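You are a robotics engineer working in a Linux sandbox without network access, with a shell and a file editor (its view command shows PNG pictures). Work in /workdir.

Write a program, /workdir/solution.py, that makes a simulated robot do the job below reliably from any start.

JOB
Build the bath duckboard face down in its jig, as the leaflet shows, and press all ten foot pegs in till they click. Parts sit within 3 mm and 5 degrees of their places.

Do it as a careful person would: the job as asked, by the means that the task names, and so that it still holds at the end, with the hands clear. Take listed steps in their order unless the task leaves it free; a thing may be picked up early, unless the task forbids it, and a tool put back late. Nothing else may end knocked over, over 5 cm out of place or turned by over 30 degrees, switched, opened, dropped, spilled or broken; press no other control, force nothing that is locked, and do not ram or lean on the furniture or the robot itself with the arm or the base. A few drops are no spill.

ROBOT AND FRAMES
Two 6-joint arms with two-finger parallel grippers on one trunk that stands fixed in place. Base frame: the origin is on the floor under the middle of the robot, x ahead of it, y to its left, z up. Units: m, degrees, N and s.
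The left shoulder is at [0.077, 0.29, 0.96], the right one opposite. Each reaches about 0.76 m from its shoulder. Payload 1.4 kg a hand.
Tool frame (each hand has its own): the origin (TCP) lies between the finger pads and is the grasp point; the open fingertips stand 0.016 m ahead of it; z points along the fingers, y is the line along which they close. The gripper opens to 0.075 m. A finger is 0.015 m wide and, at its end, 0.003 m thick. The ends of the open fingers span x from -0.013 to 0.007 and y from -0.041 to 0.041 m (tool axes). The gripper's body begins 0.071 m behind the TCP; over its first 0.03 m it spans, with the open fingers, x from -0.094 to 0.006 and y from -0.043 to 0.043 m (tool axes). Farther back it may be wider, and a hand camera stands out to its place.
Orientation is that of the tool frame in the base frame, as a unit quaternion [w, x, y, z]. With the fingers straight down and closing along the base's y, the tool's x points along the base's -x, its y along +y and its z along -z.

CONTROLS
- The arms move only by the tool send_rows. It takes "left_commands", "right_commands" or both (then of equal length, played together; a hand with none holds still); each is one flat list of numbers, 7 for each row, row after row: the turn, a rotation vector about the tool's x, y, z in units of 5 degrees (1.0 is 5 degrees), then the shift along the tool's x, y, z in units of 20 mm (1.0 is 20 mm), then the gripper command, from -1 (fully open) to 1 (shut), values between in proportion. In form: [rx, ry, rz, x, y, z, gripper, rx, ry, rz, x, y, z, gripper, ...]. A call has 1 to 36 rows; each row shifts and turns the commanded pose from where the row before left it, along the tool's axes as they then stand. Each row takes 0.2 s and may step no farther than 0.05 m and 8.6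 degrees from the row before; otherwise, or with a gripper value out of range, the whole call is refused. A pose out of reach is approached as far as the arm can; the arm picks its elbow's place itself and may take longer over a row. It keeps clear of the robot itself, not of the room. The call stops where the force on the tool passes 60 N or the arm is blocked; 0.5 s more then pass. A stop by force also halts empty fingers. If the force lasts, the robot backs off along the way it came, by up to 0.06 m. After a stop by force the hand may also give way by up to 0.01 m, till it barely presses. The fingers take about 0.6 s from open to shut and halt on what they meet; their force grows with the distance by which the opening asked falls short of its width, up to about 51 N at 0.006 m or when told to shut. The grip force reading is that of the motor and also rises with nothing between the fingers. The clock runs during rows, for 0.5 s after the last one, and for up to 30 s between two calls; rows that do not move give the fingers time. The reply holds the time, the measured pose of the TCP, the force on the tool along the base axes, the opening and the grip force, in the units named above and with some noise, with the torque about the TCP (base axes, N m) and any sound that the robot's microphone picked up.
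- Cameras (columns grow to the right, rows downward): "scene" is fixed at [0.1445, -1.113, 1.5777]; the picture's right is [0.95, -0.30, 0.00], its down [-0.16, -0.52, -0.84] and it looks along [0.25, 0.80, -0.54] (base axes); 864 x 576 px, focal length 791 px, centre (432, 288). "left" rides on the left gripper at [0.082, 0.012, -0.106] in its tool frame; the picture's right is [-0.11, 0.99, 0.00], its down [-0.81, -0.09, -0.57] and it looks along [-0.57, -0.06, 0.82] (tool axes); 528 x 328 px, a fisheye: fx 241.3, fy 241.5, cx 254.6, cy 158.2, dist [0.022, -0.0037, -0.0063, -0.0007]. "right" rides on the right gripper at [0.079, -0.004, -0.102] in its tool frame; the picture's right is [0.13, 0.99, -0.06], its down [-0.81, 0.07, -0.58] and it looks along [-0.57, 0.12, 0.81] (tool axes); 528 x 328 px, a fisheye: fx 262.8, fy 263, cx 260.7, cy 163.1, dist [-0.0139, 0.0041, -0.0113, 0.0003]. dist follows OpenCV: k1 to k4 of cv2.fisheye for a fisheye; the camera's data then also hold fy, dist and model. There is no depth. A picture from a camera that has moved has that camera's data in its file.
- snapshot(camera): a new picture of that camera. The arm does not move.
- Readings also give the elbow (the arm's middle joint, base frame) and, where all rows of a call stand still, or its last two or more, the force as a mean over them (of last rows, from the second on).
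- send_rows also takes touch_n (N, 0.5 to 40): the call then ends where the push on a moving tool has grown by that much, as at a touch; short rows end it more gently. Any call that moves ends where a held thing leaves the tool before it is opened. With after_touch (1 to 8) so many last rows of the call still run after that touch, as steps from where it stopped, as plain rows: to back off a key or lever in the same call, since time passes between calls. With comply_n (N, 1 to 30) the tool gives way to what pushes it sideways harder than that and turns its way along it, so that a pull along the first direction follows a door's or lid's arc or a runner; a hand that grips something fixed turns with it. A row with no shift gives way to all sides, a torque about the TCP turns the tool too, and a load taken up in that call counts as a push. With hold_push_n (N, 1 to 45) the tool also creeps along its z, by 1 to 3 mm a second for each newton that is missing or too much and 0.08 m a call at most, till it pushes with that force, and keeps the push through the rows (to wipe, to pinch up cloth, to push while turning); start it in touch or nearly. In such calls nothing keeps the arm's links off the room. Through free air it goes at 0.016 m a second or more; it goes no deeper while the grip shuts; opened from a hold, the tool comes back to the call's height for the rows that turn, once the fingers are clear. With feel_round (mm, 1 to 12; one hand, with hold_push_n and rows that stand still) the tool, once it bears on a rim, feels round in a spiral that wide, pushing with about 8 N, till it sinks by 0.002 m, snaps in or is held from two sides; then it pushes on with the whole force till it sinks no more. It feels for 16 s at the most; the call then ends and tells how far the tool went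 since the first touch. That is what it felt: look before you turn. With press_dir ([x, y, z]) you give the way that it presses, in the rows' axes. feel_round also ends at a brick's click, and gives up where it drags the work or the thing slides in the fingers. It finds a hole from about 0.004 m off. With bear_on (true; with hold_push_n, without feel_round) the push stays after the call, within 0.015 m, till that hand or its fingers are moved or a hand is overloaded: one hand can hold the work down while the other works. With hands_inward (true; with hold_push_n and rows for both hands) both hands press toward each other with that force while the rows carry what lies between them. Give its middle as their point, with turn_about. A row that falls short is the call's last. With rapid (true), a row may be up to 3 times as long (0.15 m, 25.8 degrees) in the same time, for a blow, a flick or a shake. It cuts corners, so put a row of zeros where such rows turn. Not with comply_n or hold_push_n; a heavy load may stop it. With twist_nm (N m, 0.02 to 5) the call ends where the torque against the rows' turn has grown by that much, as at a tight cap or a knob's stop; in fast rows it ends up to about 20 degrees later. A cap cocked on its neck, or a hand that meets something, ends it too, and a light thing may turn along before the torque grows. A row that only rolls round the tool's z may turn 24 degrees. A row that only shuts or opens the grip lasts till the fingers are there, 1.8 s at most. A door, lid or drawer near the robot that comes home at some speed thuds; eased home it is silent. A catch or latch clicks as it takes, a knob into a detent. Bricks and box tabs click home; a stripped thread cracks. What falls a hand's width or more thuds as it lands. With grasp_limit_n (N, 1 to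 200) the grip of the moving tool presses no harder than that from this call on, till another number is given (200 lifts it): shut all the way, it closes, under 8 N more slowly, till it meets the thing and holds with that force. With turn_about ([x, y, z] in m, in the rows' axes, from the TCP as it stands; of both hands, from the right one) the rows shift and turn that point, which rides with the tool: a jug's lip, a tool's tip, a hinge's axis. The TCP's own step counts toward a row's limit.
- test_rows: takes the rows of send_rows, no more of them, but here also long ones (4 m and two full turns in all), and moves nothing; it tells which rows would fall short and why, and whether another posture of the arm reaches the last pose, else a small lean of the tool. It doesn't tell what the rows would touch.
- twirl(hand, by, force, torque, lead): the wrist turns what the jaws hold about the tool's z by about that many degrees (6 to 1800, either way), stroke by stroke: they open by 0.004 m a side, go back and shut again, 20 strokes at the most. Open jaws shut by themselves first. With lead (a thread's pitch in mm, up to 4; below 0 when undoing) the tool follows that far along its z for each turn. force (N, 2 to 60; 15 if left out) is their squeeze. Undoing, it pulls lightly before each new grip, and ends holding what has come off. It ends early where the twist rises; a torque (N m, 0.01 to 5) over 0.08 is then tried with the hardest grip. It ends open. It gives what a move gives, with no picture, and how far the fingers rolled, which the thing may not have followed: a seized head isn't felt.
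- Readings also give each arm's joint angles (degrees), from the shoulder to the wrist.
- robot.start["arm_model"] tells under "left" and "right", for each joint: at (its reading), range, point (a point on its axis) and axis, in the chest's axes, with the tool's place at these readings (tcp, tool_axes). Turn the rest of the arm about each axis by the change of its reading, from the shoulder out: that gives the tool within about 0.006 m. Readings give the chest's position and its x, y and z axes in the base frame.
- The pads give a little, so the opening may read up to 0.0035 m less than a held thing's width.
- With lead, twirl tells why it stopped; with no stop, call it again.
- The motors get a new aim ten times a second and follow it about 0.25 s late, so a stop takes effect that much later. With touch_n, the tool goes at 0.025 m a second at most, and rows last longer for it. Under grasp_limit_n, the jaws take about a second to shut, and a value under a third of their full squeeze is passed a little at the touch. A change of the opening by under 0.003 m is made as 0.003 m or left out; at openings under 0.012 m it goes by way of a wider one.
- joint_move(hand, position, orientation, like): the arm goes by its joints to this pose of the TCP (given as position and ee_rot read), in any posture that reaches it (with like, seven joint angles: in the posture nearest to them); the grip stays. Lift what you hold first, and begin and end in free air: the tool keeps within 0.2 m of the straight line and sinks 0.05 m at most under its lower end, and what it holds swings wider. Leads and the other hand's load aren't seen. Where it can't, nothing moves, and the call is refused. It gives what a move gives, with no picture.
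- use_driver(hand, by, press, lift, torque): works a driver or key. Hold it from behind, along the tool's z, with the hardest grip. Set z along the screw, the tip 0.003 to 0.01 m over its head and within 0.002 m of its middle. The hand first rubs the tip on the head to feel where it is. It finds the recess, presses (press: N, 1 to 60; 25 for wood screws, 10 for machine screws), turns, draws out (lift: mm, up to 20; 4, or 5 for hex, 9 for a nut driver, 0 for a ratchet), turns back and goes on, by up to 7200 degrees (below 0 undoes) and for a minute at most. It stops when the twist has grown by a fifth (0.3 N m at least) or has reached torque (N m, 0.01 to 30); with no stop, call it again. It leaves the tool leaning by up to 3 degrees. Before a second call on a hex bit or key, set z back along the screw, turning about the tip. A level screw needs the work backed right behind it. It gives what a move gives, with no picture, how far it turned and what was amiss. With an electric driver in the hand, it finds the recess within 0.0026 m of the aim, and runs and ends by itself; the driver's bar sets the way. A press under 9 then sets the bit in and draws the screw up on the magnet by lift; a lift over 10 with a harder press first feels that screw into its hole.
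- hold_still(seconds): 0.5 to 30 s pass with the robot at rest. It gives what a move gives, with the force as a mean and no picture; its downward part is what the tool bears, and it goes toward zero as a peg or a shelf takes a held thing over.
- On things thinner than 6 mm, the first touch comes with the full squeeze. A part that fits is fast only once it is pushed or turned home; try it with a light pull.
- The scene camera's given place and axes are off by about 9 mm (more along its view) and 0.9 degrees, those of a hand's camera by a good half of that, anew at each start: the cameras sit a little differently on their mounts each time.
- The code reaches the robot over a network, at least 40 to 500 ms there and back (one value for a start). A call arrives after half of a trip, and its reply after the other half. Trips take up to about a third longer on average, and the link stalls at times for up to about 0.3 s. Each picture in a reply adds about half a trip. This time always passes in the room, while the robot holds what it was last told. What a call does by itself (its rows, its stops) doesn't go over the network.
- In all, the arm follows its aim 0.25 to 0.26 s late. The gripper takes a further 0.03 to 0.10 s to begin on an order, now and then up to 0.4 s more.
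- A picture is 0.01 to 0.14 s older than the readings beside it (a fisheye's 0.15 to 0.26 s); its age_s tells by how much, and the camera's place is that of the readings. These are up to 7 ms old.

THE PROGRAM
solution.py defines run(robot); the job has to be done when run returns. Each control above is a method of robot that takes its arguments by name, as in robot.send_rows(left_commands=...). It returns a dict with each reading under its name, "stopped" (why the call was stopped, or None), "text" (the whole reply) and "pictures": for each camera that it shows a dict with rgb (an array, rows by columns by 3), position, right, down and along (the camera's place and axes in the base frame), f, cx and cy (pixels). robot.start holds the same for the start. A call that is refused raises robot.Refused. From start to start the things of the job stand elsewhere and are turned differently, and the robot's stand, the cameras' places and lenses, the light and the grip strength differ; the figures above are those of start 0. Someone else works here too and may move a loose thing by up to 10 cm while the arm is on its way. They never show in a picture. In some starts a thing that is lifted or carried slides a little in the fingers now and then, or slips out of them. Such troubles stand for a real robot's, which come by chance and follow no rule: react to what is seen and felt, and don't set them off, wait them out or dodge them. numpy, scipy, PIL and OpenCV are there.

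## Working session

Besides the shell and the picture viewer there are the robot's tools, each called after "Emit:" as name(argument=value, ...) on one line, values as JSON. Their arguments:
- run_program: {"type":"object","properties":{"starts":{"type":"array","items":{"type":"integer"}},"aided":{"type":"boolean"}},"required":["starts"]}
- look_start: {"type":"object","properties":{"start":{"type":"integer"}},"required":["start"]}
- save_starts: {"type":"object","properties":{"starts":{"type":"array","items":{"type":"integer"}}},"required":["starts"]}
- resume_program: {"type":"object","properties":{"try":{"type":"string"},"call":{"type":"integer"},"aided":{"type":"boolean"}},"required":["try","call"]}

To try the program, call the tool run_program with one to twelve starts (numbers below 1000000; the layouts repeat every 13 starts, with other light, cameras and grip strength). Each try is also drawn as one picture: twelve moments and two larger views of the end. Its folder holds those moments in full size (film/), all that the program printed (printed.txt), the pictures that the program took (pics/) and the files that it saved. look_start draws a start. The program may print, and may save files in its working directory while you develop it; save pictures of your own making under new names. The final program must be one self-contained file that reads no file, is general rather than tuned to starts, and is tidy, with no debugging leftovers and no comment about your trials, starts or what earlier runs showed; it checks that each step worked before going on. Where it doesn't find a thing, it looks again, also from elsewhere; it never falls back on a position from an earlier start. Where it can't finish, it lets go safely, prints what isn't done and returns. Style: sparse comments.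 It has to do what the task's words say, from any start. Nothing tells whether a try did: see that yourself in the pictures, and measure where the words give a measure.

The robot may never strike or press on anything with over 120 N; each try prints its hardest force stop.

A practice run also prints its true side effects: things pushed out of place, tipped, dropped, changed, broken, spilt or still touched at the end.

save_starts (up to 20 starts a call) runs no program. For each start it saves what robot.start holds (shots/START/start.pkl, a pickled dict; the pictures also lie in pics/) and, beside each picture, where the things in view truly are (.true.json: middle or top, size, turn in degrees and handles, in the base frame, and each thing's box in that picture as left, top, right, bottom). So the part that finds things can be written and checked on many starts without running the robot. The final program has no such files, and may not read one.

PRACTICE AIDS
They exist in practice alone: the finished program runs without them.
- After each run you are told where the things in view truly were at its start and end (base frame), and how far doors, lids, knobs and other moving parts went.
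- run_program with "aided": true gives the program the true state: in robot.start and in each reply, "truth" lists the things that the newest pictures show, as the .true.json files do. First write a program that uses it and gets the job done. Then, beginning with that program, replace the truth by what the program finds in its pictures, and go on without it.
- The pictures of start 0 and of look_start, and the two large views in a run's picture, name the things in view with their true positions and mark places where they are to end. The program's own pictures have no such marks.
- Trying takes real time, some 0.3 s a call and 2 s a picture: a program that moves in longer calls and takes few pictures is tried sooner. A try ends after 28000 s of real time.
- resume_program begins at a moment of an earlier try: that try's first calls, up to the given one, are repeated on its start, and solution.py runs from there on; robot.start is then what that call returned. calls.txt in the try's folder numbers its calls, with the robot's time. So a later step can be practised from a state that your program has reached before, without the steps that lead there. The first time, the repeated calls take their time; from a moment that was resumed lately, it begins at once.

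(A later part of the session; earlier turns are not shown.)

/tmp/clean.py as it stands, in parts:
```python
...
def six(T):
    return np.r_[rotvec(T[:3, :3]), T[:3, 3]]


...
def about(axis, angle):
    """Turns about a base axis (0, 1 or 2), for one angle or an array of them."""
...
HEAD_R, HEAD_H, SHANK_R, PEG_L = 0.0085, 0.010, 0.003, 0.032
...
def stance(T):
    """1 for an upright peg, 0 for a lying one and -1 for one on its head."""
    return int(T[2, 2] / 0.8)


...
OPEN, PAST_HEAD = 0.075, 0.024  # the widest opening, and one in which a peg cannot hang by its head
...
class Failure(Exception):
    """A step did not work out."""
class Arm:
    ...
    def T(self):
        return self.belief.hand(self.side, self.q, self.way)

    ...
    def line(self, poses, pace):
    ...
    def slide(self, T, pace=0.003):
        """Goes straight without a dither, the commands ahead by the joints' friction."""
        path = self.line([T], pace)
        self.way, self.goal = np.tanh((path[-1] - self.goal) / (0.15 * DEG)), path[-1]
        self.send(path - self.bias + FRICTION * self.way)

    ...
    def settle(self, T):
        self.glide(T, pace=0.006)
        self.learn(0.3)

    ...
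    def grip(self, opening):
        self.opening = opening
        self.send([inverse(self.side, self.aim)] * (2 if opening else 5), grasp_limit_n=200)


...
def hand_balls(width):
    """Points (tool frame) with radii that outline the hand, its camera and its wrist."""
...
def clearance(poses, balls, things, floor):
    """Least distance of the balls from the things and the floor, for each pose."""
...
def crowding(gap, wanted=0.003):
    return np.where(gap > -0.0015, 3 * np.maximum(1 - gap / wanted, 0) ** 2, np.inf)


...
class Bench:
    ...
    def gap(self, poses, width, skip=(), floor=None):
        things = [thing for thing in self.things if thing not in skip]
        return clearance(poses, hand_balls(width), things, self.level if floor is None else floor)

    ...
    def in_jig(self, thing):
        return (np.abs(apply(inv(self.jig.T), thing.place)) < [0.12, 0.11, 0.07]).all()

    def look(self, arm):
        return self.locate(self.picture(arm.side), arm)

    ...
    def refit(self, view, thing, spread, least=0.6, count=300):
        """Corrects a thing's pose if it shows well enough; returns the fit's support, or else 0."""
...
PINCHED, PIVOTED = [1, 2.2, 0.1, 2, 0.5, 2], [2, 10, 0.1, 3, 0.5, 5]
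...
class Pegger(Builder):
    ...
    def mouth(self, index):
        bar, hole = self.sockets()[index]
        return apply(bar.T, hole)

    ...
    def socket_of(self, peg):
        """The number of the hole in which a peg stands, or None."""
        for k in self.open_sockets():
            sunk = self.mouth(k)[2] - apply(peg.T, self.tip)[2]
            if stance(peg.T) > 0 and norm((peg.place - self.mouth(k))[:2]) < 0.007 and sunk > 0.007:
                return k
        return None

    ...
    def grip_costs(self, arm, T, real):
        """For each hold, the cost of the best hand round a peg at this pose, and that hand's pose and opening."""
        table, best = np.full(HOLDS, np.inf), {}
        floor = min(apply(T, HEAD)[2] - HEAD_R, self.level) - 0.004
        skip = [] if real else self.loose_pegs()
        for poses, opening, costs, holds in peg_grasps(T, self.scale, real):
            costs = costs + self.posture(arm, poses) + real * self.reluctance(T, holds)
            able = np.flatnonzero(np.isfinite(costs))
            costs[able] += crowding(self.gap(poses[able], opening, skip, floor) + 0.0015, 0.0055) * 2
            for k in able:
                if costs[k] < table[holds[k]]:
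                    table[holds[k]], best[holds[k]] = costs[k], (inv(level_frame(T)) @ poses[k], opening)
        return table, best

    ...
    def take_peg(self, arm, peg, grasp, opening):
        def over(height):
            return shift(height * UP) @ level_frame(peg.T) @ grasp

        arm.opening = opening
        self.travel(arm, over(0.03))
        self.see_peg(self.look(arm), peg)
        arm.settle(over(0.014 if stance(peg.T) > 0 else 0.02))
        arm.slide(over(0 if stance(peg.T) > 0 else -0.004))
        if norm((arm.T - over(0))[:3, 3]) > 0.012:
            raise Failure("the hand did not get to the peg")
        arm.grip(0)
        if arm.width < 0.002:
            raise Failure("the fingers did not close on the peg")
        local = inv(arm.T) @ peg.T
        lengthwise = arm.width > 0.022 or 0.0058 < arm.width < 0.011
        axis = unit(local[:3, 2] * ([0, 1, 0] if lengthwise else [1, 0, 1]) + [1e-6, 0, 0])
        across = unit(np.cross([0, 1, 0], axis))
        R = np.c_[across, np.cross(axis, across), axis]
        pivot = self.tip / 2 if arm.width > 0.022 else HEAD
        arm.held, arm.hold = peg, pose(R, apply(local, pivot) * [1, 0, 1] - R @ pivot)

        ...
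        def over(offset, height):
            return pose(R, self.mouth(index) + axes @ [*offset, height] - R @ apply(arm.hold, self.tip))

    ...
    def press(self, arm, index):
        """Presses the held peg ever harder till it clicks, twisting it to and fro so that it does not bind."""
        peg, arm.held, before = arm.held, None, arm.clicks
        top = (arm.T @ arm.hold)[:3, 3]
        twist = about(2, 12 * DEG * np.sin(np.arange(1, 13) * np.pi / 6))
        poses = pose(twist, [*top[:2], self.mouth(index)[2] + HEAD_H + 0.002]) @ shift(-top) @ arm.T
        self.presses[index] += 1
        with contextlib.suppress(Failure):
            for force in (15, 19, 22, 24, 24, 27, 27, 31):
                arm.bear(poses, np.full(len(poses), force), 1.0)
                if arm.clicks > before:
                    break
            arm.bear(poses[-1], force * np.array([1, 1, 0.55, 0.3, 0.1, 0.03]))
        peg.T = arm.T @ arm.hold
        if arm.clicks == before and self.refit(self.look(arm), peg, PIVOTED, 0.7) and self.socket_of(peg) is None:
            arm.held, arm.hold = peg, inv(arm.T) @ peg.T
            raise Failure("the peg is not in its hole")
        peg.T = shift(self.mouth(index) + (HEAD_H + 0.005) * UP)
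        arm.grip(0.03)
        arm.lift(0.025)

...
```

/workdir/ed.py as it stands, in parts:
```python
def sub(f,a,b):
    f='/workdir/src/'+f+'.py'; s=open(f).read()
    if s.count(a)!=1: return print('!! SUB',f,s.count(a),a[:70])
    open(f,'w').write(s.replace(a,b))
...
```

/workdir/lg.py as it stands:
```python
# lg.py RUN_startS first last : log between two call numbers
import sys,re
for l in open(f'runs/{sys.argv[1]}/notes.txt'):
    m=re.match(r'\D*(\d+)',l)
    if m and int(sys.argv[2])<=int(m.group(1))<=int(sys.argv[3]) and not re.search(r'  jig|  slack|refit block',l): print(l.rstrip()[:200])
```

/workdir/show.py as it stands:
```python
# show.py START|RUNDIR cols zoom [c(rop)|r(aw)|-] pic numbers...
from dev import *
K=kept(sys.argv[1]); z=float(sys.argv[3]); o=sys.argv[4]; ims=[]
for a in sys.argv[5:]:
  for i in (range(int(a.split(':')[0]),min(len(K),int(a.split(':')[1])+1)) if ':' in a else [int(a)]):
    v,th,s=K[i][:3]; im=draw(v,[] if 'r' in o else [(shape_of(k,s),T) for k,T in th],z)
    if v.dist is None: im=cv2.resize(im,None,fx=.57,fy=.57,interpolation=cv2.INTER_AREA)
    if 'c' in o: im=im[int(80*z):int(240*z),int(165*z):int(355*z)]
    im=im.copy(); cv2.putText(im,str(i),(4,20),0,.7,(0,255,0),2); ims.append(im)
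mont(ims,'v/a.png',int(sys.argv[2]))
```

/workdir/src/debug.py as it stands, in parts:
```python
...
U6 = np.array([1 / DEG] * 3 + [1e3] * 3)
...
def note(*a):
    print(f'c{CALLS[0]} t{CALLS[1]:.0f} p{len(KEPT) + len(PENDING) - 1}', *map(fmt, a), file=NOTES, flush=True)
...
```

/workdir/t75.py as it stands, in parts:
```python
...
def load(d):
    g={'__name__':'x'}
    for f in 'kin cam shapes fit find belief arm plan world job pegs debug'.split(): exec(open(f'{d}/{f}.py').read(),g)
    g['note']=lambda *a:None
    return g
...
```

```bash
cd /workdir && cat > t88.py <<'E'
import re,glob,numpy as np,pickle
H=[]
for f in sorted(glob.glob('runs/0[45][0-9]_start*/notes.txt')):
    if int(f[5:8])<47: continue
    h=None
    for l in open(f):
        w=l.split()
        if len(w)<4: continue
        n=[float(x) for x in re.findall(r'-?\d+\.?\d*',' '.join(w[4:]))]
        if w[3]=='HOP': h=dict(run=f[5:17],c=w[0],kind=w[4],tries=[],push=[],tilt=None,click=False,goal=w[-1]); H.append(h)
        elif h is None: continue
        elif w[3]=='put': h['tilt']=n[1]; h['q']=n[3:]
        elif w[3]=='try': h['tries'].append(dict(aim=n[:2],above=n[4:7],landed=n[7:10],deeper=None))
        elif w[3]=='deeper': h['tries'][-1]['deeper']=n
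        elif w[3]=='push': h['push'].append(n); h['click']|=n[-1]>0
H=[h for h in H if h['tries']]
pickle.dump(H,open('hops.pkl','wb'))
print(len(H),'inserts; clicks',sum(h['click'] for h in H))
for lo,hi in((0,30),(30,45),(45,55),(55,70)):
    S=[h for h in H if lo<=h['tilt']<hi]; n=np.array([len(h['tries']) for h in S])
    print('tilt',lo,hi,len(S),'tries',np.bincount(n),'noclick',sum(not h['click'] for h in S))
ok=[h for h in H if h['click']]
pc=lambda a:np.percentile(a,[0,1,5,25,50,75,95,99,100],axis=0).T.round(1)
print('landed ok\n',pc([h['tries'][-1]['landed'] for h in ok]))
print('deeper ok\n',pc([h['tries'][-1]['deeper'] for h in ok]))
print('deeper-landed ok\n',pc([np.subtract(h['tries'][-1]['deeper'],h['tries'][-1]['landed']) for h in ok]))
print('push ok\n',pc([p[1:4] for h in ok for p in h['push']]))
print('landed miss\n',pc([t['landed'] for h in H for t in h['tries'][:-1]]))
print('failed deepers')
for h in H:
    if any(t['deeper'] for t in h['tries'][:-1]) or not h['click']:
        print(h['run'],h['c'],h['kind'],round(h['tilt']),h['click'],' '.join(f"({t['landed'][0]:.0f},{t['landed'][1]:.0f}){t['landed'][2]:.1f}"+(f">{t['deeper'][2]:.1f}" if t['deeper'] else '') for t in h['tries'])[:260], '' if h['click'] else [p[1:4] for p in h['push'][:3]])
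E
python t88.py
```

```text
534 inserts; clicks 520
tilt 0 30 143 tries [ 0 85 44  4  3  4  1  0  1  0  0  0  0  1] noclick 1
tilt 30 45 173 tries [  0 135  18   7   5   1   3   0   0   1   3] noclick 2
tilt 45 55 84 tries [ 0 50 25  4  2  3] noclick 2
tilt 55 70 131 tries [ 0 82 38  7  1  1  2] noclick 6
landed ok
 [[-4.4 -3.2 -2.3 -1.2 -0.4  0.2  1.3  2.4  4. ]
 [-2.  -1.6 -1.1 -0.4  0.1  0.5  1.2  1.7  2.3]
 [-9.1 -8.6 -7.4 -6.5 -5.7 -3.9 -2.5 -1.9 -1.6]]
deeper ok
 [[ -6.6  -5.7  -4.8  -3.5  -2.6  -1.6  -0.1   0.8   1.2]
 [ -3.3  -2.3  -1.7  -0.8  -0.1   0.6   1.5   2.3   3.3]
 [-18.4 -16.5 -15.1 -11.2 -10.   -9.3  -8.3  -7.6  -7.1]]
deeper-landed ok
 [[ -7.2  -4.3  -3.6  -2.6  -2.   -1.4  -0.8  -0.1   0.2]
 [ -2.4  -2.   -1.5  -0.8  -0.2   0.4   1.2   2.    2.8]
 [-15.8 -13.4 -10.6  -6.7  -4.9  -3.2  -1.9  -1.3  -0.9]]
push ok
 [[-13.1 -11.3 -10.1  -7.4  -5.4  -3.9  -1.8  -0.7   1.4]
 [ -7.1  -4.8  -3.5  -1.6  -0.6   0.4   3.1   5.2   7. ]
 [-15.6 -13.3 -11.8  -8.1  -5.5  -2.7  -0.2   1.1   5.3]]
landed miss
 [[-5.5 -4.4 -3.  -1.2  0.3  2.1  4.4  6.1  7.8]
 [-3.1 -2.5 -1.7 -0.8 -0.1  0.6  1.7  3.1  3.5]
 [-5.3 -4.8 -4.2 -2.9 -1.8 -1.1 -0.4  0.2  0.5]]
failed deepers
047_start145 c435 U 21 True (-3,1)-2.3>-3.2 (-1,-0)-7.9>-10.5 
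047_start147 c241 U 37 False (-0,-0)-6.3>-8.2 [[-4.8, -1.4, -1.6]]
047_start147 c261 U 38 True (2,1)-1.1 (-2,0)-1.4 (0,-2)-1.6>-2.8 (1,0)-1.4 (-4,1)-2.1>-3.4 (2,-1)-2.2>-3.2 (-2,-1)-1.8>-3.3 (4,-0)-2.0>-3.3 (-2,2)-1.9>-9.1 
047_start148 c408 L 55 False (-2,-1)-6.8>-9.2 [[-8.9, 0.83, -3.3], [-9.8, 0.52, -5.5]]
047_start148 c452 L 55 False (-1,0)-6.9>-9.0 []
047_start149 c212 U 22 True (-2,1)-1.8>-2.6 (-0,-0)-5.9>-9.4 
047_start150 c702 U 33 True (-1,-1)-3.9>-6.1 (1,1)-3.9>-6.0 (-2,0)-3.8>-12.5 
047_start150 c745 U 22 True (-2,-0)-3.2>-3.9 (0,0)-8.5>-10.3 
047_start151 c264 U 20 True (-1,-0)-2.9>-3.9 (-0,1)-3.0>-4.0 (1,-1)-4.5>-10.2 
047_start151 c292 U 28 True (-1,-0)-2.4>-3.5 (1,0)-5.0>-9.9 
047_start151 c315 U 33 True (-1,-1)-3.2>-4.5 (1,0)-5.1>-10.8 
047_start151 c363 U 37 True (-1,-0)-1.8>-2.5 (-0,0)-1.8>-2.6 (1,-0)-6.9>-8.3 
047_start151 c391 U 36 True (-1,-1)-3.0>-5.0 (1,1)-3.1>-5.1 (-2,-0)-3.4>-5.1 (2,-0)-3.1>-11.2 
047_start151 c425 L -1 False (3,-2)-0.0 (3,1)-1.4 (0,-0)-1.0 (-4,1)-4.6>-6.6 (-1,2)-3.1>-6.1 (-2,-1)-1.6>-6.5 (8,1)-1.6>-5.5 (8,-1)-1.4 (-6,-1)-3.9>-6.9 (4,0)-2.8>-5.7 (4,3)-1.5 (-4,0)-2.5>-6.6 (1,-3)-1.5>-5.9 (2,4)-0.3 []
047_start151 c667 L 56 False (-2,-0)-2.6>-7.4 [[-8.6, -2.3, 0.41], [-10.7, -2.8, -2.9]]
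048_start150 c0 U 41 True (2,-0)-3.7>-5.7 (-3,-0)-3.6>-5.3 (-1,-1)-3.9>-5.9 (4,0)-3.3>-5.8 (-1,2)-3.4>-5.6 (2,1)-3.3>-5.6 (2,-1)-3.4>-5.7 (-4,0)-3.6>-5.5 (-1,0)-3.1>-5.7 (-3,-2)-5.1>-11.8 
049_start153 c216 U 32 True (1,1)-2.6>-4.0 (-2,-2)-2.6>-12.0 
049_start153 c238 U 22 True (-2,-0)-1.8>-2.1 (-1,1)-7.8>-8.7 
049_start153 c258 U 22 True (-2,-1)-1.9>-2.0 (-1,-0)-7.2>-9.0 
049_start154 c185 U 22 True (-1,-1)-1.6>-2.6 (-0,1)-5.6>-8.7 
049_start154 c439 L 49 True (0,2)-1.2 (0,-1)-1.6>-3.7 (-2,-1)-3.8>-9.5 
049_start156 c257 U 22 True (-0,-0)-2.9>-3.6 (-0,0)-2.8>-3.7 (0,1)-2.7>-3.5 (4,-1)-2.6>-3.5 (-4,1)-3.2>-4.2 (-4,1)-3.0>-3.9 (-2,-1)-3.1>-3.6 (2,1)-7.4>-11.1 
049_start157 c389 L 57 True (-0,-0)-2.0>-4.0 (-0,0)-7.0>-10.5 
049_start163 c186 U 43 False (2,0)-4.5>-7.2 [[-2.5, -3.1, 8.4], [-4.0, -2.1, 4.7], [-4.6, -3.9, 3.5]]
049_start163 c218 U 41 True (1,1)-3.7>-5.9 (-2,-1)-5.1>-15.7 
049_start163 c257 U 21 True (1,0)-3.9>-4.7 (-2,0)-5.6>-11.4 
050_start158 c322 U 20 True (-1,-0)-2.7>-3.6 (1,-1)-2.8>-4.1 (1,1)-4.7>-11.1 
050_start158 c346 U 22 True (-3,-1)-2.8>-3.5 (-3,0)-2.9>-3.8 (1,1)-6.8>-11.3 
050_start158 c370 U 20 True (-2,1)-2.8>-3.9 (0,-0)-4.2>-10.3 
050_start158 c390 U 22 True (-2,-1)-2.1>-3.3 (-1,1)-7.3>-11.1 
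050_start158 c411 U 21 True (-2,1)-1.9>-2.5 (0,-1)-6.9>-9.5 
050_start159 c257 U 22 True (-2,1)-2.9>-3.4 (1,-0)-5.6>-10.2 
050_start162 c260 U 33 True (-1,-0)-2.7>-3.9 (1,-1)-4.5>-10.3 
050_start163 c191 U 36 True (2,-0)-1.4 (-2,-0)-2.5>-4.4 (1,1)-3.2>-5.1 (4,-1)-2.9>-4.7 (-3,2)-3.2>-4.9 (1,-2)-3.0>-5.4 (-3,0)-4.6>-6.9 (4,-0)-2.7>-5.5 (4,2)-2.2>-4.3 (-0,-1)-2.2>-12.6 
050_start163 c280 U -41 False (-0,1)-1.7>-2.7 (1,-1)-1.5 (-2,1)-1.6>-2.7 (1,1)-1.8>-2.5 (-2,-1)-1.3 (3,-0)-1.8>-2.3 (3,0)-1.8>-2.6 (-5,1)-1.6>-2.5 (-5,-0)-1.2 (-0,0)-0.1 (5,-1)-0.1 (0,-2)-0.3 (6,3)-1.4 (-3,-3)-3.2>-3.9 (-1,1)-3.0>-3.9 (4,1)-3.0>-4.0 (-2,-1)-3.1>-3.9 (3,-2)-3.0>-4.0 []
050_start164 c170 U 22 True (-1,-1)-3.8>-4.6 (-1,0)-3.7>-4.8 (0,1)-3.9>-4.7 (2,0)-6.0>-10.4 
050_start164 c202 U 28 True (-3,1)-3.7>-5.9 (-1,-0)-4.3>-5.6 (2,-1)-4.0>-5.6 (-0,0)-4.2>-5.8 (-0,2)-3.9>-5.4 (2,1)-5.1>-11.2 
050_start164 c243 U 32 True (-1,0)-2.3>-2.7 (-1,0)-2.3>-2.9 (-1,-1)-2.5>-3.0 (1,-0)-2.5>-8.5 
050_start164 c275 U 33 True (-0,0)-3.8>-5.3 (3,-1)-3.7>-5.2 (-2,1)-3.8>-5.6 (-1,1)-3.6>-5.8 (2,1)-3.8>-10.9 
050_start164 c312 U 32 True (-1,0)-3.1>-4.6 (0,0)-3.6>-4.5 (-0,0)-3.4>-4.2 (2,-1)-3.2>-10.1 
050_start164 c345 U 37 True (-0,1)-2.2>-3.0 (-2,-1)-2.4>-3.2 (-1,-0)-2.7>-3.3 (-1,-1)-2.9>-3.3 (-1,-1)-2.9>-3.4 (-1,-0)-2.8>-3.2 (0,1)-2.8>-3.4 (1,-0)-2.8>-3.3 (0,-0)-2.2>-2.8 (2,-0)-7.0>-8.7 
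050_start165 c185 U 34 True (-2,-0)-3.2>-4.4 (1,-0)-5.3>-11.4 
051_start167 c191 U 28 True (-2,-0)-2.3>-3.2 (1,-2)-3.6>-18.1 
051_start168 c308 U 33 True (-2,2)-1.7>-3.0 (-0,1)-1.8>-3.5 (0,-1)-7.0>-11.7 
051_start169 c299 U 28 True (0,0)-2.5>-3.5 (-2,-0)-2.6>-3.4 (1,0)-5.7>-10.9 
051_start169 c324 U 22 True (-0,-1)-2.9>-3.8 (0,0)-6.3>-10.6 
051_start170 c265 U 21 True (-2,1)-1.8>-3.0 (-0,-0)-6.8>-9.7 
051_start170 c286 U 23 True (-2,-0)-2.6>-3.4 (1,-0)-4.6>-9.0 
051_start170 c310 U 21 True (-1,-0)-2.6>-3.6 (1,0)-5.2>-9.5 
051_start170 c331 U 34 True (-1,1)-1.7>-3.1 (-0,-0)-1.9>-3.2 (0,0)-6.4>-9.6 
051_start171 c298 L 48 True (1,-3)-1.7>-4.0 (-0,0)-3.6>-12.3 
051_start171 c319 U 23 True (-2,2)-2.9>-3.5 (-0,-0)-6.7>-11.2 
051_start171 c340 U 22 True (-2,2)-1.9>-2.4 (-2,-1)-1.9>-2.4 (1,1)-1.7>-2.6 (-1,-2)-1.7>-2.4 (2,-0)-8.2>-10.9 
051_start171 c374 U 20 True (-2,1)-2.1>-2.4 (-0,0)-3.9>-11.5 
051_start171 c468 L 49 True (-1,-2)-2.0>-3.9 (-0,-1)-4.7>-9.6 
051_start173 c324 L 50 True (2,1)-1.8>-3.4 (-0,-0)-6.8>-9.6 
051_start173 c364 L 50 True (2,0)-1.5>-3.0 (-1,-0)-6.9>-10.0 
051_start174 c190 U 21 True (-2,0)-2.2>-3.2 (-0,1)-5.9>-9.5 
051_start174 c256 U 28 False (-3,0)-1.7>-2.4 (-1,-2)-1.7>-2.5 (1,-0)-2.2>-2.9 (-1,1)-2.2>-2.7 (-2,0)-6.0>-7.4 [[-0.1, -0.3, 4.4], [-3.1, -0.67, -3.0], [-5.5, -1.5, -6.1]]
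053_start175 c289 L 56 False (-2,-1)-7.5>-12.7 []
053_start176 c194 U 35 True (-1,1)-3.3>-5.6 (1,-2)-3.5>-5.6 (0,-1)-5.7>-11.9 
053_start176 c326 L 49 True (2,-3)-1.8>-4.0 (-0,0)-2.1>-4.3 (1,1)-2.2>-4.6 (-2,-0)-4.6>-10.3 
053_start176 c375 L 56 True (3,-1)-1.6>-3.7 (-3,-0)-7.5>-10.5 
053_start176 c457 L 56 True (4,-0)-1.5>-3.5 (-2,1)-7.1>-9.9 
053_start177 c179 U 22 True (-3,-0)-2.5>-3.2 (1,0)-4.0>-9.9 
053_start177 c202 U 27 True (-1,-0)-4.4>-6.0 (1,2)-4.4>-5.7 (1,0)-5.0>-6.0 (-2,-0)-4.9>-6.2 (1,-0)-5.3>-6.1 (3,-2)-4.6>-6.0 (3,3)-3.3>-6.0 (-3,-1)-4.8>-6.6 (3,-1)-4.3>-6.1 (-2,3)-4.0>-6.2 (-1,0)-4.2>-5.8 (1,-1)-4.6>-6.3 (3,-0)-3.7>-12.0 
053_start177 c290 U 33 True (1,-0)-3.9>-5.4 (-4,1)-4.2>-5.6 (-0,-1)-4.1>-5.7 (3,2)-5.2>-12.8 
053_start177 c322 U 32 True (-2,0)-2.0>-2.6 (-2,-2)-2.4>-2.6 (-1,1)-2.2>-2.7 (2,0)-7.8>-9.2 
053_start177 c353 U 37 True (2,-2)-2.4>-3.1 (2,0)-3.8>-9.2 
053_start178 c275 U 53 True (1,-1)-1.2 (-0,-0)-1.2 (2,2)-1.5>-2.8 (-2,-0)-1.0 (2,-0)-3.5>-9.7 
053_start178 c405 L 49 True (0,0)-1.7>-3.3 (-2,1)-1.8>-3.5 (2,-0)-7.5>-11.8 
053_start181 c258 U 22 True (-1,-1)-1.7>-2.9 (-0,2)-2.9>-8.8 
054_start182 c262 U 28 True (-1,-0)-2.7>-3.5 (1,1)-5.5>-9.9 
054_start183 c364 U 22 True (-1,-2)-2.9>-3.8 (1,1)-5.6>-9.7 
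054_start183 c417 L 54 True (2,-1)-1.7>-4.2 (-2,1)-6.3>-10.0 
054_start184 c317 L 56 True (1,2)-1.3 (1,-1)-1.3 (-0,-1)-1.7>-4.7 (2,0)-1.6>-4.8 (-3,-1)-2.4>-10.5 
054_start184 c462 L -41 False (1,2)-3.1>-5.6 (1,-1)-2.8>-5.5 (-1,-0)-3.0>-5.5 (1,2)-3.0>-5.6 (-1,1)-3.1>-8.7 [[-11.7, -0.3, 4.7], [-14.4, 1.2, 0.88], [-13.9, 1.3, 1.3]]
054_start185 c248 U 22 True (-1,-0)-2.1>-2.8 (2,-0)-4.9>-11.8 
054_start186 c206 U 23 True (-2,1)-1.5>-2.1 (0,-0)-7.5>-13.4 
054_start186 c228 U 34 True (1,1)-1.9>-2.5 (-1,-1)-1.6>-10.3 
054_start186 c250 U 36 True (-0,2)-2.4>-2.8 (1,-0)-8.5>-11.8 
054_start186 c345 L 49 True (3,1)-1.9>-3.6 (1,1)-1.9>-4.2 (-0,-1)-7.2>-11.8 
054_start186 c388 L 48 True (4,2)-1.8>-3.2 (-0,-0)-7.6>-13.1 
055_start187 c276 U 21 True (-3,0)-1.9>-2.9 (-1,-0)-5.3>-10.2 
055_start188 c242 U 34 True (1,-0)-1.7>-3.5 (-2,1)-3.7>-14.8 
055_start188 c281 U 38 True (1,0)-1.8>-3.5 (-1,0)-7.1>-14.2 
055_start188 c337 L 55 False (0,0)-4.4>-12.4 [[-3.9, 2.3, -7.5], [-4.6, 2.6, -10.5], [-6.0, 3.0, -12.5]]
055_start189 c203 U 37 True (1,-1)-1.0 (0,1)-1.3 (-2,-0)-1.6>-3.7 (3,0)-1.8>-4.0 (-2,2)-2.6>-4.5 (1,-1)-5.3>-11.7 
055_start189 c281 U 28 True (-2,-0)-2.7>-3.6 (1,0)-7.0>-10.2 
055_start189 c455 L 55 False (6,-2)-0.7 (6,0)-0.3 (-3,0)-6.0>-8.5 [[-7.2, -3.2, 0.24], [-10.1, -2.7, -3.2], [-11.9, -5.1, -6.4]]
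055_start190 c190 U 22 True (-1,-1)-3.8>-4.4 (2,0)-5.7>-10.3 
055_start190 c215 U 28 True (-3,0)-4.6>-6.2 (1,1)-4.5>-6.2 (-0,-0)-4.5>-6.4 (0,-1)-4.8>-6.3 (2,1)-5.2>-7.6 
055_start190 c255 U 28 True (-2,0)-2.8>-3.9 (1,1)-6.1>-10.7 
055_start190 c279 U 32 True (1,0)-3.4>-5.5 (-2,-1)-3.8>-5.1 (1,0)-4.3>-6.0 (-1,2)-4.6>-6.1 (-2,-2)-4.2>-5.8 (3,0)-5.4>-11.1 
055_start190 c322 U 32 True (-0,0)-2.7>-3.0 (1,-0)-2.6>-3.0 (-2,-0)-2.7>-3.1 (-2,-1)-2.7>-3.2 (1,1)-2.7>-3.2 (4,-1)-4.9>-9.1 
055_start190 c364 U 33 True (-1,-0)-2.8>-3.6 (2,0)-6.2>-9.4 
055_start190 c488 L 57 True (-2,-1)-1.6>-5.4 (-0,0)-3.1>-10.5 
055_start191 c193 U 33 True (-0,-2)-3.2>-4.9 (-0,1)-3.1>-4.7 (1,0)-5.9>-14.9 
055_start193 c497 L 64 False (4,1)-2.3>-4.7 (0,0)-3.0>-5.1 (1,0)-3.0>-5.0 (3,-2)-3.2>-5.1 (0,-0)-3.2>-5.3 (-7,-1)-7.6>-9.1 [[-11.1, -1.8, 4.9], [-13.4, -2.5, -0.88], [-15.6, -3.1, -3.7]]
055_start193 c760 L 59 False (-2,-2)-10.8>-27.2 [[-26.7, -3.0, -12.2], [-31.1, -3.3, -14.6], [-33.0, -3.4, -15.8]]
055_start194 c224 U 28 True (-1,-0)-2.1>-3.5 (0,1)-4.8>-9.5 
055_start194 c247 U 22 True (-2,0)-1.6>-2.5 (-1,-1)-7.2>-8.9 
055_start194 c302 U 33 True (-0,-1)-2.1>-3.6 (1,1)-4.9>-9.9 
055_start195 c195 U 44 True (1,-1)-1.6>-3.7 (-1,0)-3.5>-16.7 
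055_start195 c280 U 27 True (-1,1)-2.6>-3.3 (1,0)-4.7>-14.3 
```

```bash
cd /workdir && cat > t89.py <<'E'
import pickle,numpy as np,cv2
H=pickle.load(open('hops.pkl','rb'))
im=np.full((520,1300,3),255,np.uint8)
for col,(k,name) in enumerate(((0,'push15'),(1,'push19'),(2,'push22'))):
    P=lambda x,z:(int(col*430+340+x*18),int(180-z*18))
    for g in range(-15,10,5):
        cv2.line(im,P(g,9),P(g,-17),(220,220,220)); cv2.line(im,P(-18,g),P(4,g),(220,220,220)); cv2.putText(im,str(g),P(g,-18),0,.4,(0,0,0)); cv2.putText(im,str(g),P(-18,g),0,.4,(0,0,0))
    for h in H:
        if len(h['push'])>k:
            x,y,z=h['push'][k][1:4]
            if h['click']: cv2.circle(im,P(x,z),2,(200,0,0) if h['tilt']>45 else (0,160,0),-1)
            else: cv2.circle(im,P(x,z),4,(0,0,255),-1); cv2.putText(im,h['run'][-3:],P(x+.3,z),0,.4,(0,0,255))
cv2.imwrite('v/a.png',im)
E
python t89.py; python lg.py 055_start189 455 498 | cut -c1-150 | grep -v refit; python lg.py 055_start188 345 362 | cut -c1-150 | grep -v refit
```

```text
c455 t1385 p102 found peg L [285.4 79.5 752.2] [-0.66 -0.75 -0.07] 0.89 49
c455 t1385 p102 routes [5.6]
c455 t1385 p102 HOP L [288.7 83.2 752.5] left tilt -35.00 lean 0.00 open 32.00 9
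c459 t1404 p103 at grasp [-0.46 0.23 -0.07 1.5 0.81 -0.09] dz 0.94
c460 t1406 p103 closed 14.60
c460 t1406 p103 hold [5.6 0.00 14.4] 55.33
c461 t1408 p103 drawn [2.2 -0.75 37.5]
c461 t1408 p103 put 0.00 tilt 55.33 lean 0.00 q [-19.0 20.5 147.6 -47.3 0.21 -0.88]
c463 t1416 p104 hold [6.7 0.02 13.7] 54.86
c463 t1416 p104 put 0.00 tilt 54.86 lean 0.00 q [-19.1 20.3 146.9 -46.0 0.48 -0.82]
c465 t1420 p105 hold [6.8 0.15 13.8] 55.15
c466 t1422 p105 try [0.00 0.00] [1.0 0.00] above [-0.84 -0.89 6.7] landed [6.3 -1.9 -0.68]
c469 t1428 p105 try [0.00 0.00] [1.5 -0.85] above [-1.7 0.48 6.3] landed [5.8 0.32 -0.33]
c472 t1434 p105 try [-1.5 0.00] [2.1 -0.71] above [-3.9 0.66 6.4] landed [-2.6 0.23 -6.0]
c473 t1436 p105 deeper [-4.7 -0.83 -8.5]
c474 t1440 p105 push 15 [-7.2 -3.2 0.24] [-0.60 -0.10 15.6]  0
c475 t1443 p105 push 19 [-10.1 -2.7 -3.2] [-1.6 -0.56 18.7]  0
c476 t1446 p105 push 22 [-11.9 -5.1 -6.4] [1.8 2.0 17.7]  0
c477 t1447 p105 SAID left hand out of reach, approached as far as the arm can: row 1 (row 1: the arm would meet the robot's body; short by 0.006 m and
c478 t1448 p105 eased [-2.9 -1.2 5.1]
c480 t1450 p106 SAID left hand out of reach, approached as far as the arm can: row 1 (row 1: the arm can't take that pose from this posture; short by 
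c481 t1451 p106 FAILED a pose was out of reach 29.70
c485 t1462 p107 found peg U [447.1 174.0 796.4] [-0.01 -0.03 -1.00] 1.00 36
c485 t1462 p107 HOP U [447.2 174.2 801.4] left tilt 20.00 lean 0.00 open 32.00 9
c489 t1480 p108 at grasp [-0.00 0.18 0.06 0.58 -0.18 0.85] dz -1.00
c490 t1482 p108 closed 15.70
c490 t1482 p108 hold [1.3 0.00 14.0] 19.33
c491 t1485 p108 push 15 [-1.9 -0.35 2.2] [0.16 -0.16 15.8]  0
c492 t1489 p108 push 19 [-3.5 -1.7 0.59] [-2.1 0.94 18.3]  0
c493 t1492 p108 push 22 [-5.4 -1.8 -1.1] [0.92 0.11 19.6]  0
c494 t1495 p108 SAID heard: snap
c494 t1495 p108 push 24 [-4.8 -0.88 -5.3] [-2.1 0.12 18.5]  1
c495 t1497 p108 eased [-0.50 -0.54 0.30]
c497 t1500 p108 CHECKPOINT peg10
c498 t1507 p108 real 2424.76 cpu 165.71
c347 t1087 p96 hold [-2.2 0.11 21.2] 56.61
c347 t1087 p96 put 0.56 tilt 54.61 lean 2.00 q [47.0 64.3 63.8 -4.7 -8.0 12.7]
c349 t1092 p97 hold [-2.2 -0.05 21.3] 56.74
c350 t1094 p97 try [0.00 0.00] [1.0 0.00] above [1.0 -1.2 10.2] landed [0.14 0.10 -4.4]
c351 t1096 p97 deeper [-2.4 1.5 -12.4]
c352 t1100 p97 push 15 [-3.9 2.3 -7.5] [7.0 0.84 13.3]  0
c353 t1104 p97 push 19 [-4.6 2.6 -10.5] [1.7 0.57 14.6]  0
c354 t1107 p97 push 22 [-6.0 3.0 -12.5] [6.9 -0.31 12.3]  0
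c355 t1111 p97 push 24 [-5.0 2.6 -10.4] [5.0 0.15 12.8]  0
c356 t1115 p97 push 24 [-5.2 3.2 -10.5] [-2.6 1.1 15.9]  0
c357 t1119 p97 push 27 [-5.3 2.6 -10.5] [6.2 0.81 12.4]  0
c358 t1123 p97 push 27 [-5.7 2.5 -10.6] [-2.5 0.67 14.7]  0
c359 t1127 p97 push 31 [-6.0 2.9 -10.6] [-2.0 -0.48 13.6]  0
c360 t1130 p97 eased [-2.2 0.40 2.9]
```

View /workdir/v/a.png

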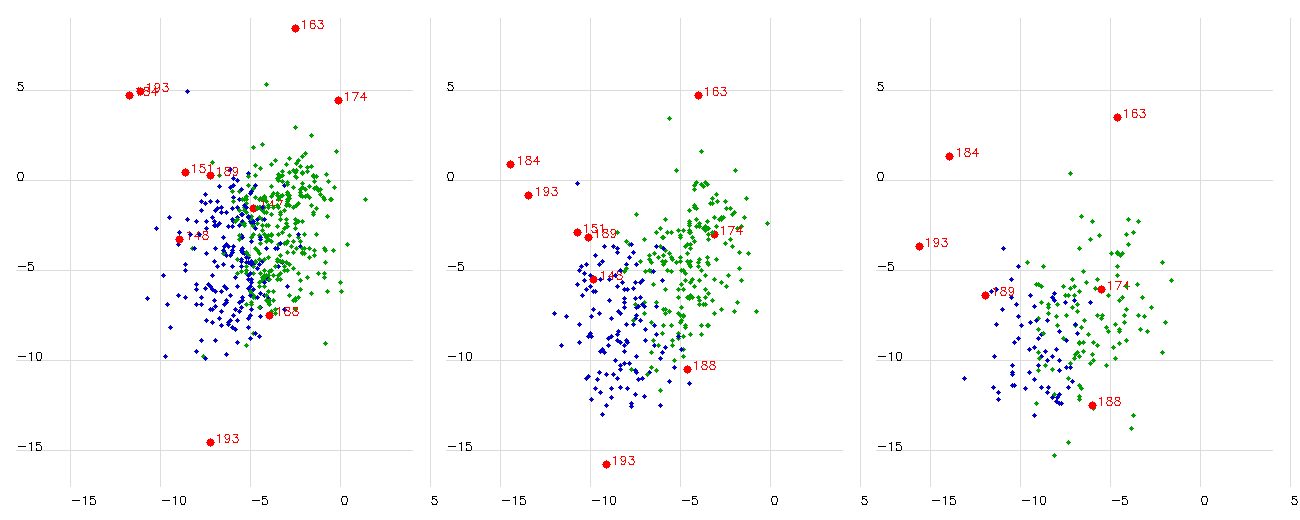

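```bash
cd /workdir && python lg.py 055_start188 337 347 | cut -c1-150; python lg.py 055_start188 360 425 | cut -c1-150 | grep -v "refit batten\|push"| head -60; python show.py 055_start188 3 1 - 95 96 97 98 99 100
```

```text
c337 t1051 p94 CHECKPOINT peg7
c337 t1051 p94 routes [9.7 10.2 10.1]
c337 t1051 p94 HOP L [643.2 -160.2 745.8] right tilt -33.46 lean 16.00 open 32.00 8
c340 t1066 p95   refit peg 0.95 53 [0.34 -0.08 -0.00 0.24 0.76 -0.16]
c342 t1073 p95 at grasp [-0.14 0.20 -0.05 2.5 1.6 -1.3] dz 2.84
c343 t1075 p95 closed 13.70
c343 t1075 p95 hold [-1.8 0.00 20.9] 56.95
c344 t1077 p95 drawn [-2.2 0.78 30.2]
c344 t1077 p95 put 0.48 tilt 54.95 lean 2.00 q [47.0 64.4 63.9 -5.4 -8.0 12.7]
c347 t1087 p96   refit peg 0.94 32 [0.03 -0.33 0.00 0.48 0.10 0.22]
c347 t1087 p96   refit batten 0.95 60 [0.01 -0.02 -0.03 0.09 -0.01 0.17]
c347 t1087 p96 hold [-2.2 0.11 21.2] 56.61
c347 t1087 p96 put 0.56 tilt 54.61 lean 2.00 q [47.0 64.3 63.8 -4.7 -8.0 12.7]
c360 t1130 p97 eased [-2.2 0.40 2.9]
c361 t1130 p98   refit peg 0.92 11 [0.01 -1.7 -0.00 0.13 -0.09 1.5]
c363 t1134 p98 MOVED
c366 t1144 p99 HOP U [537.0 175.8 789.3] left tilt 20.00 lean 0.00 open 32.00 8
c369 t1160 p100   refit peg 0.61 22 [-0.36 0.11 -0.00 -0.06 -0.28 -3.9]
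c371 t1166 p100 at grasp [0.23 -0.04 0.06 -2.0 -1.6 -2.5] dz 3.05
c372 t1168 p100 closed 14.80
c372 t1168 p100 hold [4.6 0.00 18.0] 20.11
c373 t1171 p100 SAID heard: snap
c374 t1174 p100 eased [-0.26 -1.0 -0.98]
c376 t1177 p100 CHECKPOINT peg8
c376 t1177 p100 routes [10.2 10.1]
c376 t1177 p100 HOP L [526.7 -328.8 742.7] right tilt 20.00 lean 0.00 open 32.00 lay-by
c379 t1198 p101   refit peg 0.75 39 [0.03 -1.4 0.00 -3.9 1.3 -0.06]
c381 t1204 p101 at grasp [0.30 -0.21 0.01 0.27 0.21 -1.8] dz 1.57
c382 t1206 p101 closed 14.00
c382 t1206 p101 hold [0.31 0.00 11.6] -73.10
c383 t1209 p101 drawn [-1.2 1.2 34.9]
c383 t1209 p101 put 0.01 tilt 16.90 lean 0.00 q [57.9 46.4 92.8 23.8 11.4 -25.6]
c385 t1219 p101 laid [1.1 -1.3 0.06] [291.0 79.0 738.4] [-0.00 1.00 -0.00]
c392 t1242 p102 found peg L [292.4 76.9 741.0] [0.04 1.00 0.04] 0.93 56
c392 t1242 p102 routes [10.4 6.1]
c392 t1242 p102 HOP L [292.2 71.9 740.8] left tilt -35.00 lean 0.00 open 32.00 9
c395 t1262 p103   refit peg 0.90 54 [0.40 -0.18 -0.00 -0.54 -0.71 -1.1]
c397 t1269 p103 at grasp [0.19 0.20 0.11 0.15 0.65 -1.9] dz 1.62
c398 t1271 p103 closed 13.90
c398 t1271 p103 hold [6.0 0.00 15.9] 57.09
c399 t1273 p103 drawn [1.0 -1.2 35.0]
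c399 t1273 p103 put 0.00 tilt 57.09 lean 0.00 q [-13.2 40.3 116.0 -34.8 1.1 -2.7]
c402 t1284 p104   refit peg 0.76 32 [0.05 -0.19 0.00 -0.05 0.12 0.13]
c402 t1284 p104 hold [5.9 0.12 15.8] 56.90
c402 t1284 p104 put 0.00 tilt 56.90 lean 0.00 q [-13.3 40.2 115.9 -34.2 1.2 -2.7]
c404 t1288 p105   refit peg 0.62 26 [-0.16 -0.17 -0.00 -0.05 -0.13 -0.08]
c404 t1288 p105   refit peg 0.62 26 [-0.23 0.22 -0.00 -0.44 -0.14 -0.24]
c404 t1288 p105 hold [5.9 0.12 15.8] 56.90
c405 t1291 p105 try [0.00 0.00] [1.0 0.00] above [-2.3 0.40 6.3] landed [-1.1 0.67 -5.9]
c406 t1293 p105 deeper [-4.1 0.45 -13.5]
c407 t1296 p105 SAID heard: snap
c408 t1299 p105 eased [-2.1 -0.11 -0.12]
c410 t1302 p105 CHECKPOINT peg9
c410 t1302 p105 routes [10.2]
c410 t1302 p105 HOP L [622.3 -211.0 745.7] right tilt 30.00 lean 0.00 open 32.00 lay-by
c414 t1324 p106   refit peg 0.30 14 [-2.1 0.82 0.00 1.8 -4.5 -1.1]
c414 t1324 p106 FAILED the peg is not where it was 32.00
c418 t1336 p107 found peg L [632.7 -213.5 745.8] [0.75 0.63 -0.18] 0.97 58
c418 t1336 p107 routes [11.6]
c418 t1336 p107 HOP L [628.9 -216.7 746.7] right tilt 35.00 lean 0.00 open 32.00 lay-by
c420 t1349 p108   refit peg 1.00 36 [0.24 1.8 -0.00 3.3 0.34 -1.9]
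c422 t1356 p108 at grasp [-0.16 -0.01 -0.01 0.35 0.51 -0.42] dz 0.15
c423 t1358 p108 closed 14.00
c423 t1358 p108 hold [-4.1 0.00 14.3] -42.86
c424 t1360 p108 drawn [0.76 -1.5 35.2]
c424 t1360 p108 put 0.01 tilt 47.14 lean 0.00 q [53.7 37.7 130.0 -35.5 17.6 -9.0]
```

```bash
cd /workdir && cat src/x23.py; cat src/debug.py; cat build.sh; grep -h " closed " runs/05*/notes.txt | awk 'NF==5{print int($5)}' | sort -n | uniq -c | tr '\n' ';'; echo; grep -h " closed " runs/05*/notes.txt | awk 'NF==6 && $6<25 && $6>20{print int($5)}' | sort -n | uniq -c | tr '\n' ';'
```

```text
def run(robot):
    job = restore(robot, '/workdir/runs/047_start150/peg1.pkl')
    for _ in range(3):
        job.move_peg(*job.next_hop())
    print(job.clicked)


import json, pickle, time, traceback, os
U6 = np.array([1 / DEG] * 3 + [1e3] * 3)
KEPT, CALLS, PENDING = [], [0, 0], []
def fmt(x):
    if isinstance(x, (float, np.floating)): return f'{x:.2f}'
    if isinstance(x, (np.ndarray, list, tuple)) and np.asarray(x).dtype.kind in 'fib': return '[' + ' '.join(f'{v:.1f}' if abs(v) >= 1 else f'{v:.2f}' for v in np.ravel(x)) + ']'
    return str(x)
NOTES = open('notes.txt', 'w') if 'runs' in os.getcwd() or not os.path.exists('dev.py') else None
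def note(*a):
    print(f'c{CALLS[0]} t{CALLS[1]:.0f} p{len(KEPT) + len(PENDING) - 1}', *map(fmt, a), file=NOTES, flush=True)
TRUTH = []
def true(name, point):
    near = [np.array(t['centre']) for t in TRUTH if name in t['name']]
    return min(near, key=lambda c: norm(c - point)) * 1000 if near else ''
def flush():
    for bench, view in PENDING:
        v = copy.copy(view); v.rgb = np.uint8(v.rgb + .5); v.usable = np.packbits(v.usable > .5)
        KEPT.append((v, [(t.kind, t.T.copy()) for t in bench.things if t.kind != 'furniture'], bench.scale, bench.level, {a.side: (a.T, a.width) for a in bench.arms}))
    PENDING.clear()
def keep(bench, view):
    flush(); PENDING.append((bench, view))
class Spy:
    def __init__(s, robot): s.r = robot; s.start = robot.start; s.Refused = robot.Refused
    def __getattr__(s, name):
        def call(**kw):
            flush(); CALLS[0] += 1
            reply = getattr(s.r, name)(**kw)
            CALLS[1] = reply.get('clock', CALLS[1]); TRUTH[:] = reply.get('truth') or []
            for line in reply.get('text', '').split('\n'):
                if name != 'snapshot' and not line.startswith(('clock', 'left_', 'right_', 'chest', 'left joints', 'right joints', 'stops so')): note('SAID', line)
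            return reply
        return call
def checkpoint(bench, name):
    robot = bench.robot; bench.robot = None; sweep = bench.sweep; bench.sweep = None
    for a in bench.arms: a.robot = None
    pickle.dump(flat(bench), open(f'{name}.pkl', 'wb')); note('CHECKPOINT', name)
    bench.robot = robot; bench.sweep = sweep
    for a in bench.arms: a.robot = robot
def flat(x, seen=None):
    seen = {} if seen is None else seen
    if id(x) in seen: return seen[id(x)]
    if type(x).__name__ in globals() and hasattr(x, '__dict__'):
        d = seen[id(x)] = {'__class__': type(x).__name__}; d.update({k: flat(v, seen) for k, v in vars(x).items()}); return d
    if type(x) is dict: return {k: flat(v, seen) for k, v in x.items()}
    if isinstance(x, (list, tuple)): return [flat(v, seen) for v in x]
    return x
def unflat(x, seen=None):
    seen = {} if seen is None else seen
    if id(x) in seen: return seen[id(x)]
    if isinstance(x, dict) and '__class__' in x:
        o = seen[id(x)] = object.__new__(globals()[x['__class__']]); vars(o).update({k: unflat(v, seen) for k, v in x.items() if k != '__class__'}); return o
    if type(x) is dict: return {k: unflat(v, seen) for k, v in x.items()}
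    if isinstance(x, list): return [unflat(v, seen) for v in x]
    return x
def restore(robot, path):
    bench = unflat(pickle.load(open(path, 'rb'))); bench.robot = robot
    for a in bench.arms: a.robot = robot
    if robot: robot.start = {'pictures': {c: dict(json.load(open(os.path.dirname(path) + f'/pics/000_{c}.json')), rgb=cv2.imread(os.path.dirname(path) + f'/pics/000_{c}.png')[..., ::-1]) for c in ('scene', 'left', 'right')}}
    for k, v in dict(jig_lost=False, berth=np.eye(4)).items(): vars(bench).setdefault(k, v)
    for a in bench.arms: vars(a).setdefault('clicks', 0)
    for t in bench.things: vars(t).setdefault('face', 0)
    return bench
def run(robot, inner=globals().get('run')):
    t0 = time.time(); c0 = time.process_time()
    try: inner(Spy(robot))
    except Exception: note(traceback.format_exc()); print(traceback.format_exc()[-500:])
    finally:
        flush(); pickle.dump(flat(KEPT), open('kept.pkl', 'wb')); note('real', time.time() - t0, 'cpu', time.process_time() - c0)
#!/bin/bash
# build.sh [extra]: development build (with notes); see final.sh for the clean one
cd /workdir; cat src/{kin,cam,shapes,fit,find,belief,arm,plan,world,job,pegs}.py $1 src/debug.py > solution.py; python -c "import ast;ast.parse(open('solution.py').read())"
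      6 0;      1 4;     13 5;      3 7;     13 8;      1 12;     98 13;    324 14;     54 15;     11 16;      1 17;      1 22;      2 27;      2 28;      2 29;
     30 21;     46 22;      9 23;
```

```bash
cd /workdir && cp -r src src_055 && cat > e14.py <<'E'
from ed import *
sub('pegs','''        arm.settle(over(0.014 if stance(peg.T) > 0 else 0.02))
        arm.slide(over(0 if stance(peg.T) > 0 else -0.004))
        note("at grasp", six(inv(over(0)) @ arm.T) * U6, "dz", (arm.T - over(0))[2, 3] * 1000)
        if norm((arm.T - over(0))[:3, 3]) > 0.012:
            raise Failure("the hand did not get to the peg")
        arm.grip(0)
        note("closed", arm.width * 1000)
        if arm.width < 0.002:
            raise Failure("the fingers did not close on the peg")
''','''        upright, aboard = stance(peg.T) > 0, self.in_jig(peg)
        arm.settle(over(0.014 if upright else 0.02))
        for height in [0, 0.003, 0.006] if upright or aboard else [-0.004]:
            arm.slide(over(height))
            note("at grasp", six(inv(over(0)) @ arm.T) * U6, "dz", (arm.T - over(0))[2, 3] * 1000)
            if norm((arm.T - over(0))[:3, 3]) > 0.012:
                raise Failure("the hand did not get to the peg")
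            arm.grip(0)
            note("closed", arm.width * 1000)
            on_wood = aboard and 0.0185 < arm.width < (0.025 if opening > 0.04 else OPEN)
            if not on_wood:
                break
            arm.grip(opening)
        if on_wood or arm.width < 0.002:
            raise Failure("the fingers did not close on the peg")
''')
sub('pegs','''            costs[able] += crowding(self.gap(poses[able], opening, skip, floor) + 0.0015, 0.0055) * 2
''','''            costs[able] += crowding(self.gap(poses[able], opening, skip, floor) + 0.0015, 0.0055) * 2
            if real:
                costs[able] += crowding(clearance(poses[able], hand_balls(0.008), self.home.values(), 0) - 0.003)
''')
sub('pegs','''        self.presses[index] += 1
        with contextlib.suppress(Failure):
''','''        self.presses[index] += 1
        astray = False
        with contextlib.suppress(Failure):
''')
sub('pegs','''                if arm.clicks > before:
                    break
''','''                outward, _, height = ((arm.T @ arm.hold)[:3, 3] - self.mouth(index)) @ about(2, arm.q[0])
                astray = height - 0.6 * outward > HEAD_H + 0.008
                if arm.clicks > before or astray:
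                    break
''')
sub('pegs','''        if arm.clicks == before and self.refit(self.look(arm), peg, PIVOTED, 0.7) and self.socket_of(peg) is None:
            arm.held, arm.hold = peg, inv(arm.T) @ peg.T
            raise Failure("the peg is not in its hole")
''','''        if arm.clicks == before:
            seen = self.refit(self.look(arm), peg, PIVOTED, 0.7)
            if astray or (seen and self.socket_of(peg) is None):
                arm.held, arm.hold = peg, inv(arm.T) @ peg.T
                raise Failure("the peg is not in its hole")
''')
E
python e14.py && python final.py /tmp/clean.py; grep -n "HEAD_H\b" src/shapes.py | head; sed -n 536,550p runs/055_start193/calls.txt | cut -c1-150
```

```text
unused set()
undefined set()
2168 lines; over 120: 0 over 130: 0
10:HEAD_R, HEAD_H, SHANK_R, PEG_L = 0.0085, 0.010, 0.003, 0.032
11:HEAD = -HEAD_H / 2 * UP
76:        self.boxes = scale * np.array([[0, 0, -HEAD_H / 2, 0.9 * HEAD_R, 0.9 * HEAD_R, HEAD_H / 2],
82:        for z, face in ((0, 1), (-HEAD_H, -1)):
89:            rows += [[*(HEAD_R * out - z * UP), *UP, *out, DARK] for z in np.linspace(0.2, 0.8, 4) * HEAD_H]
90:            for z in np.linspace(-HEAD_H - 0.003, ball[2], 9):
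98:        crossing = point + (eye - point) * (-HEAD_H - point[:, 2:]) / (eye[2] - point[:, 2:] + 1e-9)
99:        keep = (kind[:, 0] == DARK) | (eye[2] < -HEAD_H) | (np.hypot(*crossing.T[:2]) > HEAD_R + 0.001)
536 1703.0 s send_rows
537 1706.4 s send_rows
538 1708.2 s send_rows
539 1708.4 s snapshot
540 1710.1 s send_rows
541 1712.1 s send_rows
542 1717.7 s joint_move
543 1724.5 s send_rows
544 1724.7 s snapshot
545 1726.3 s send_rows
546 1727.9 s send_rows
547 1734.5 s send_rows
548 1734.7 s snapshot
549 1751.9 s send_rows
550 1752.2 s snapshot
```

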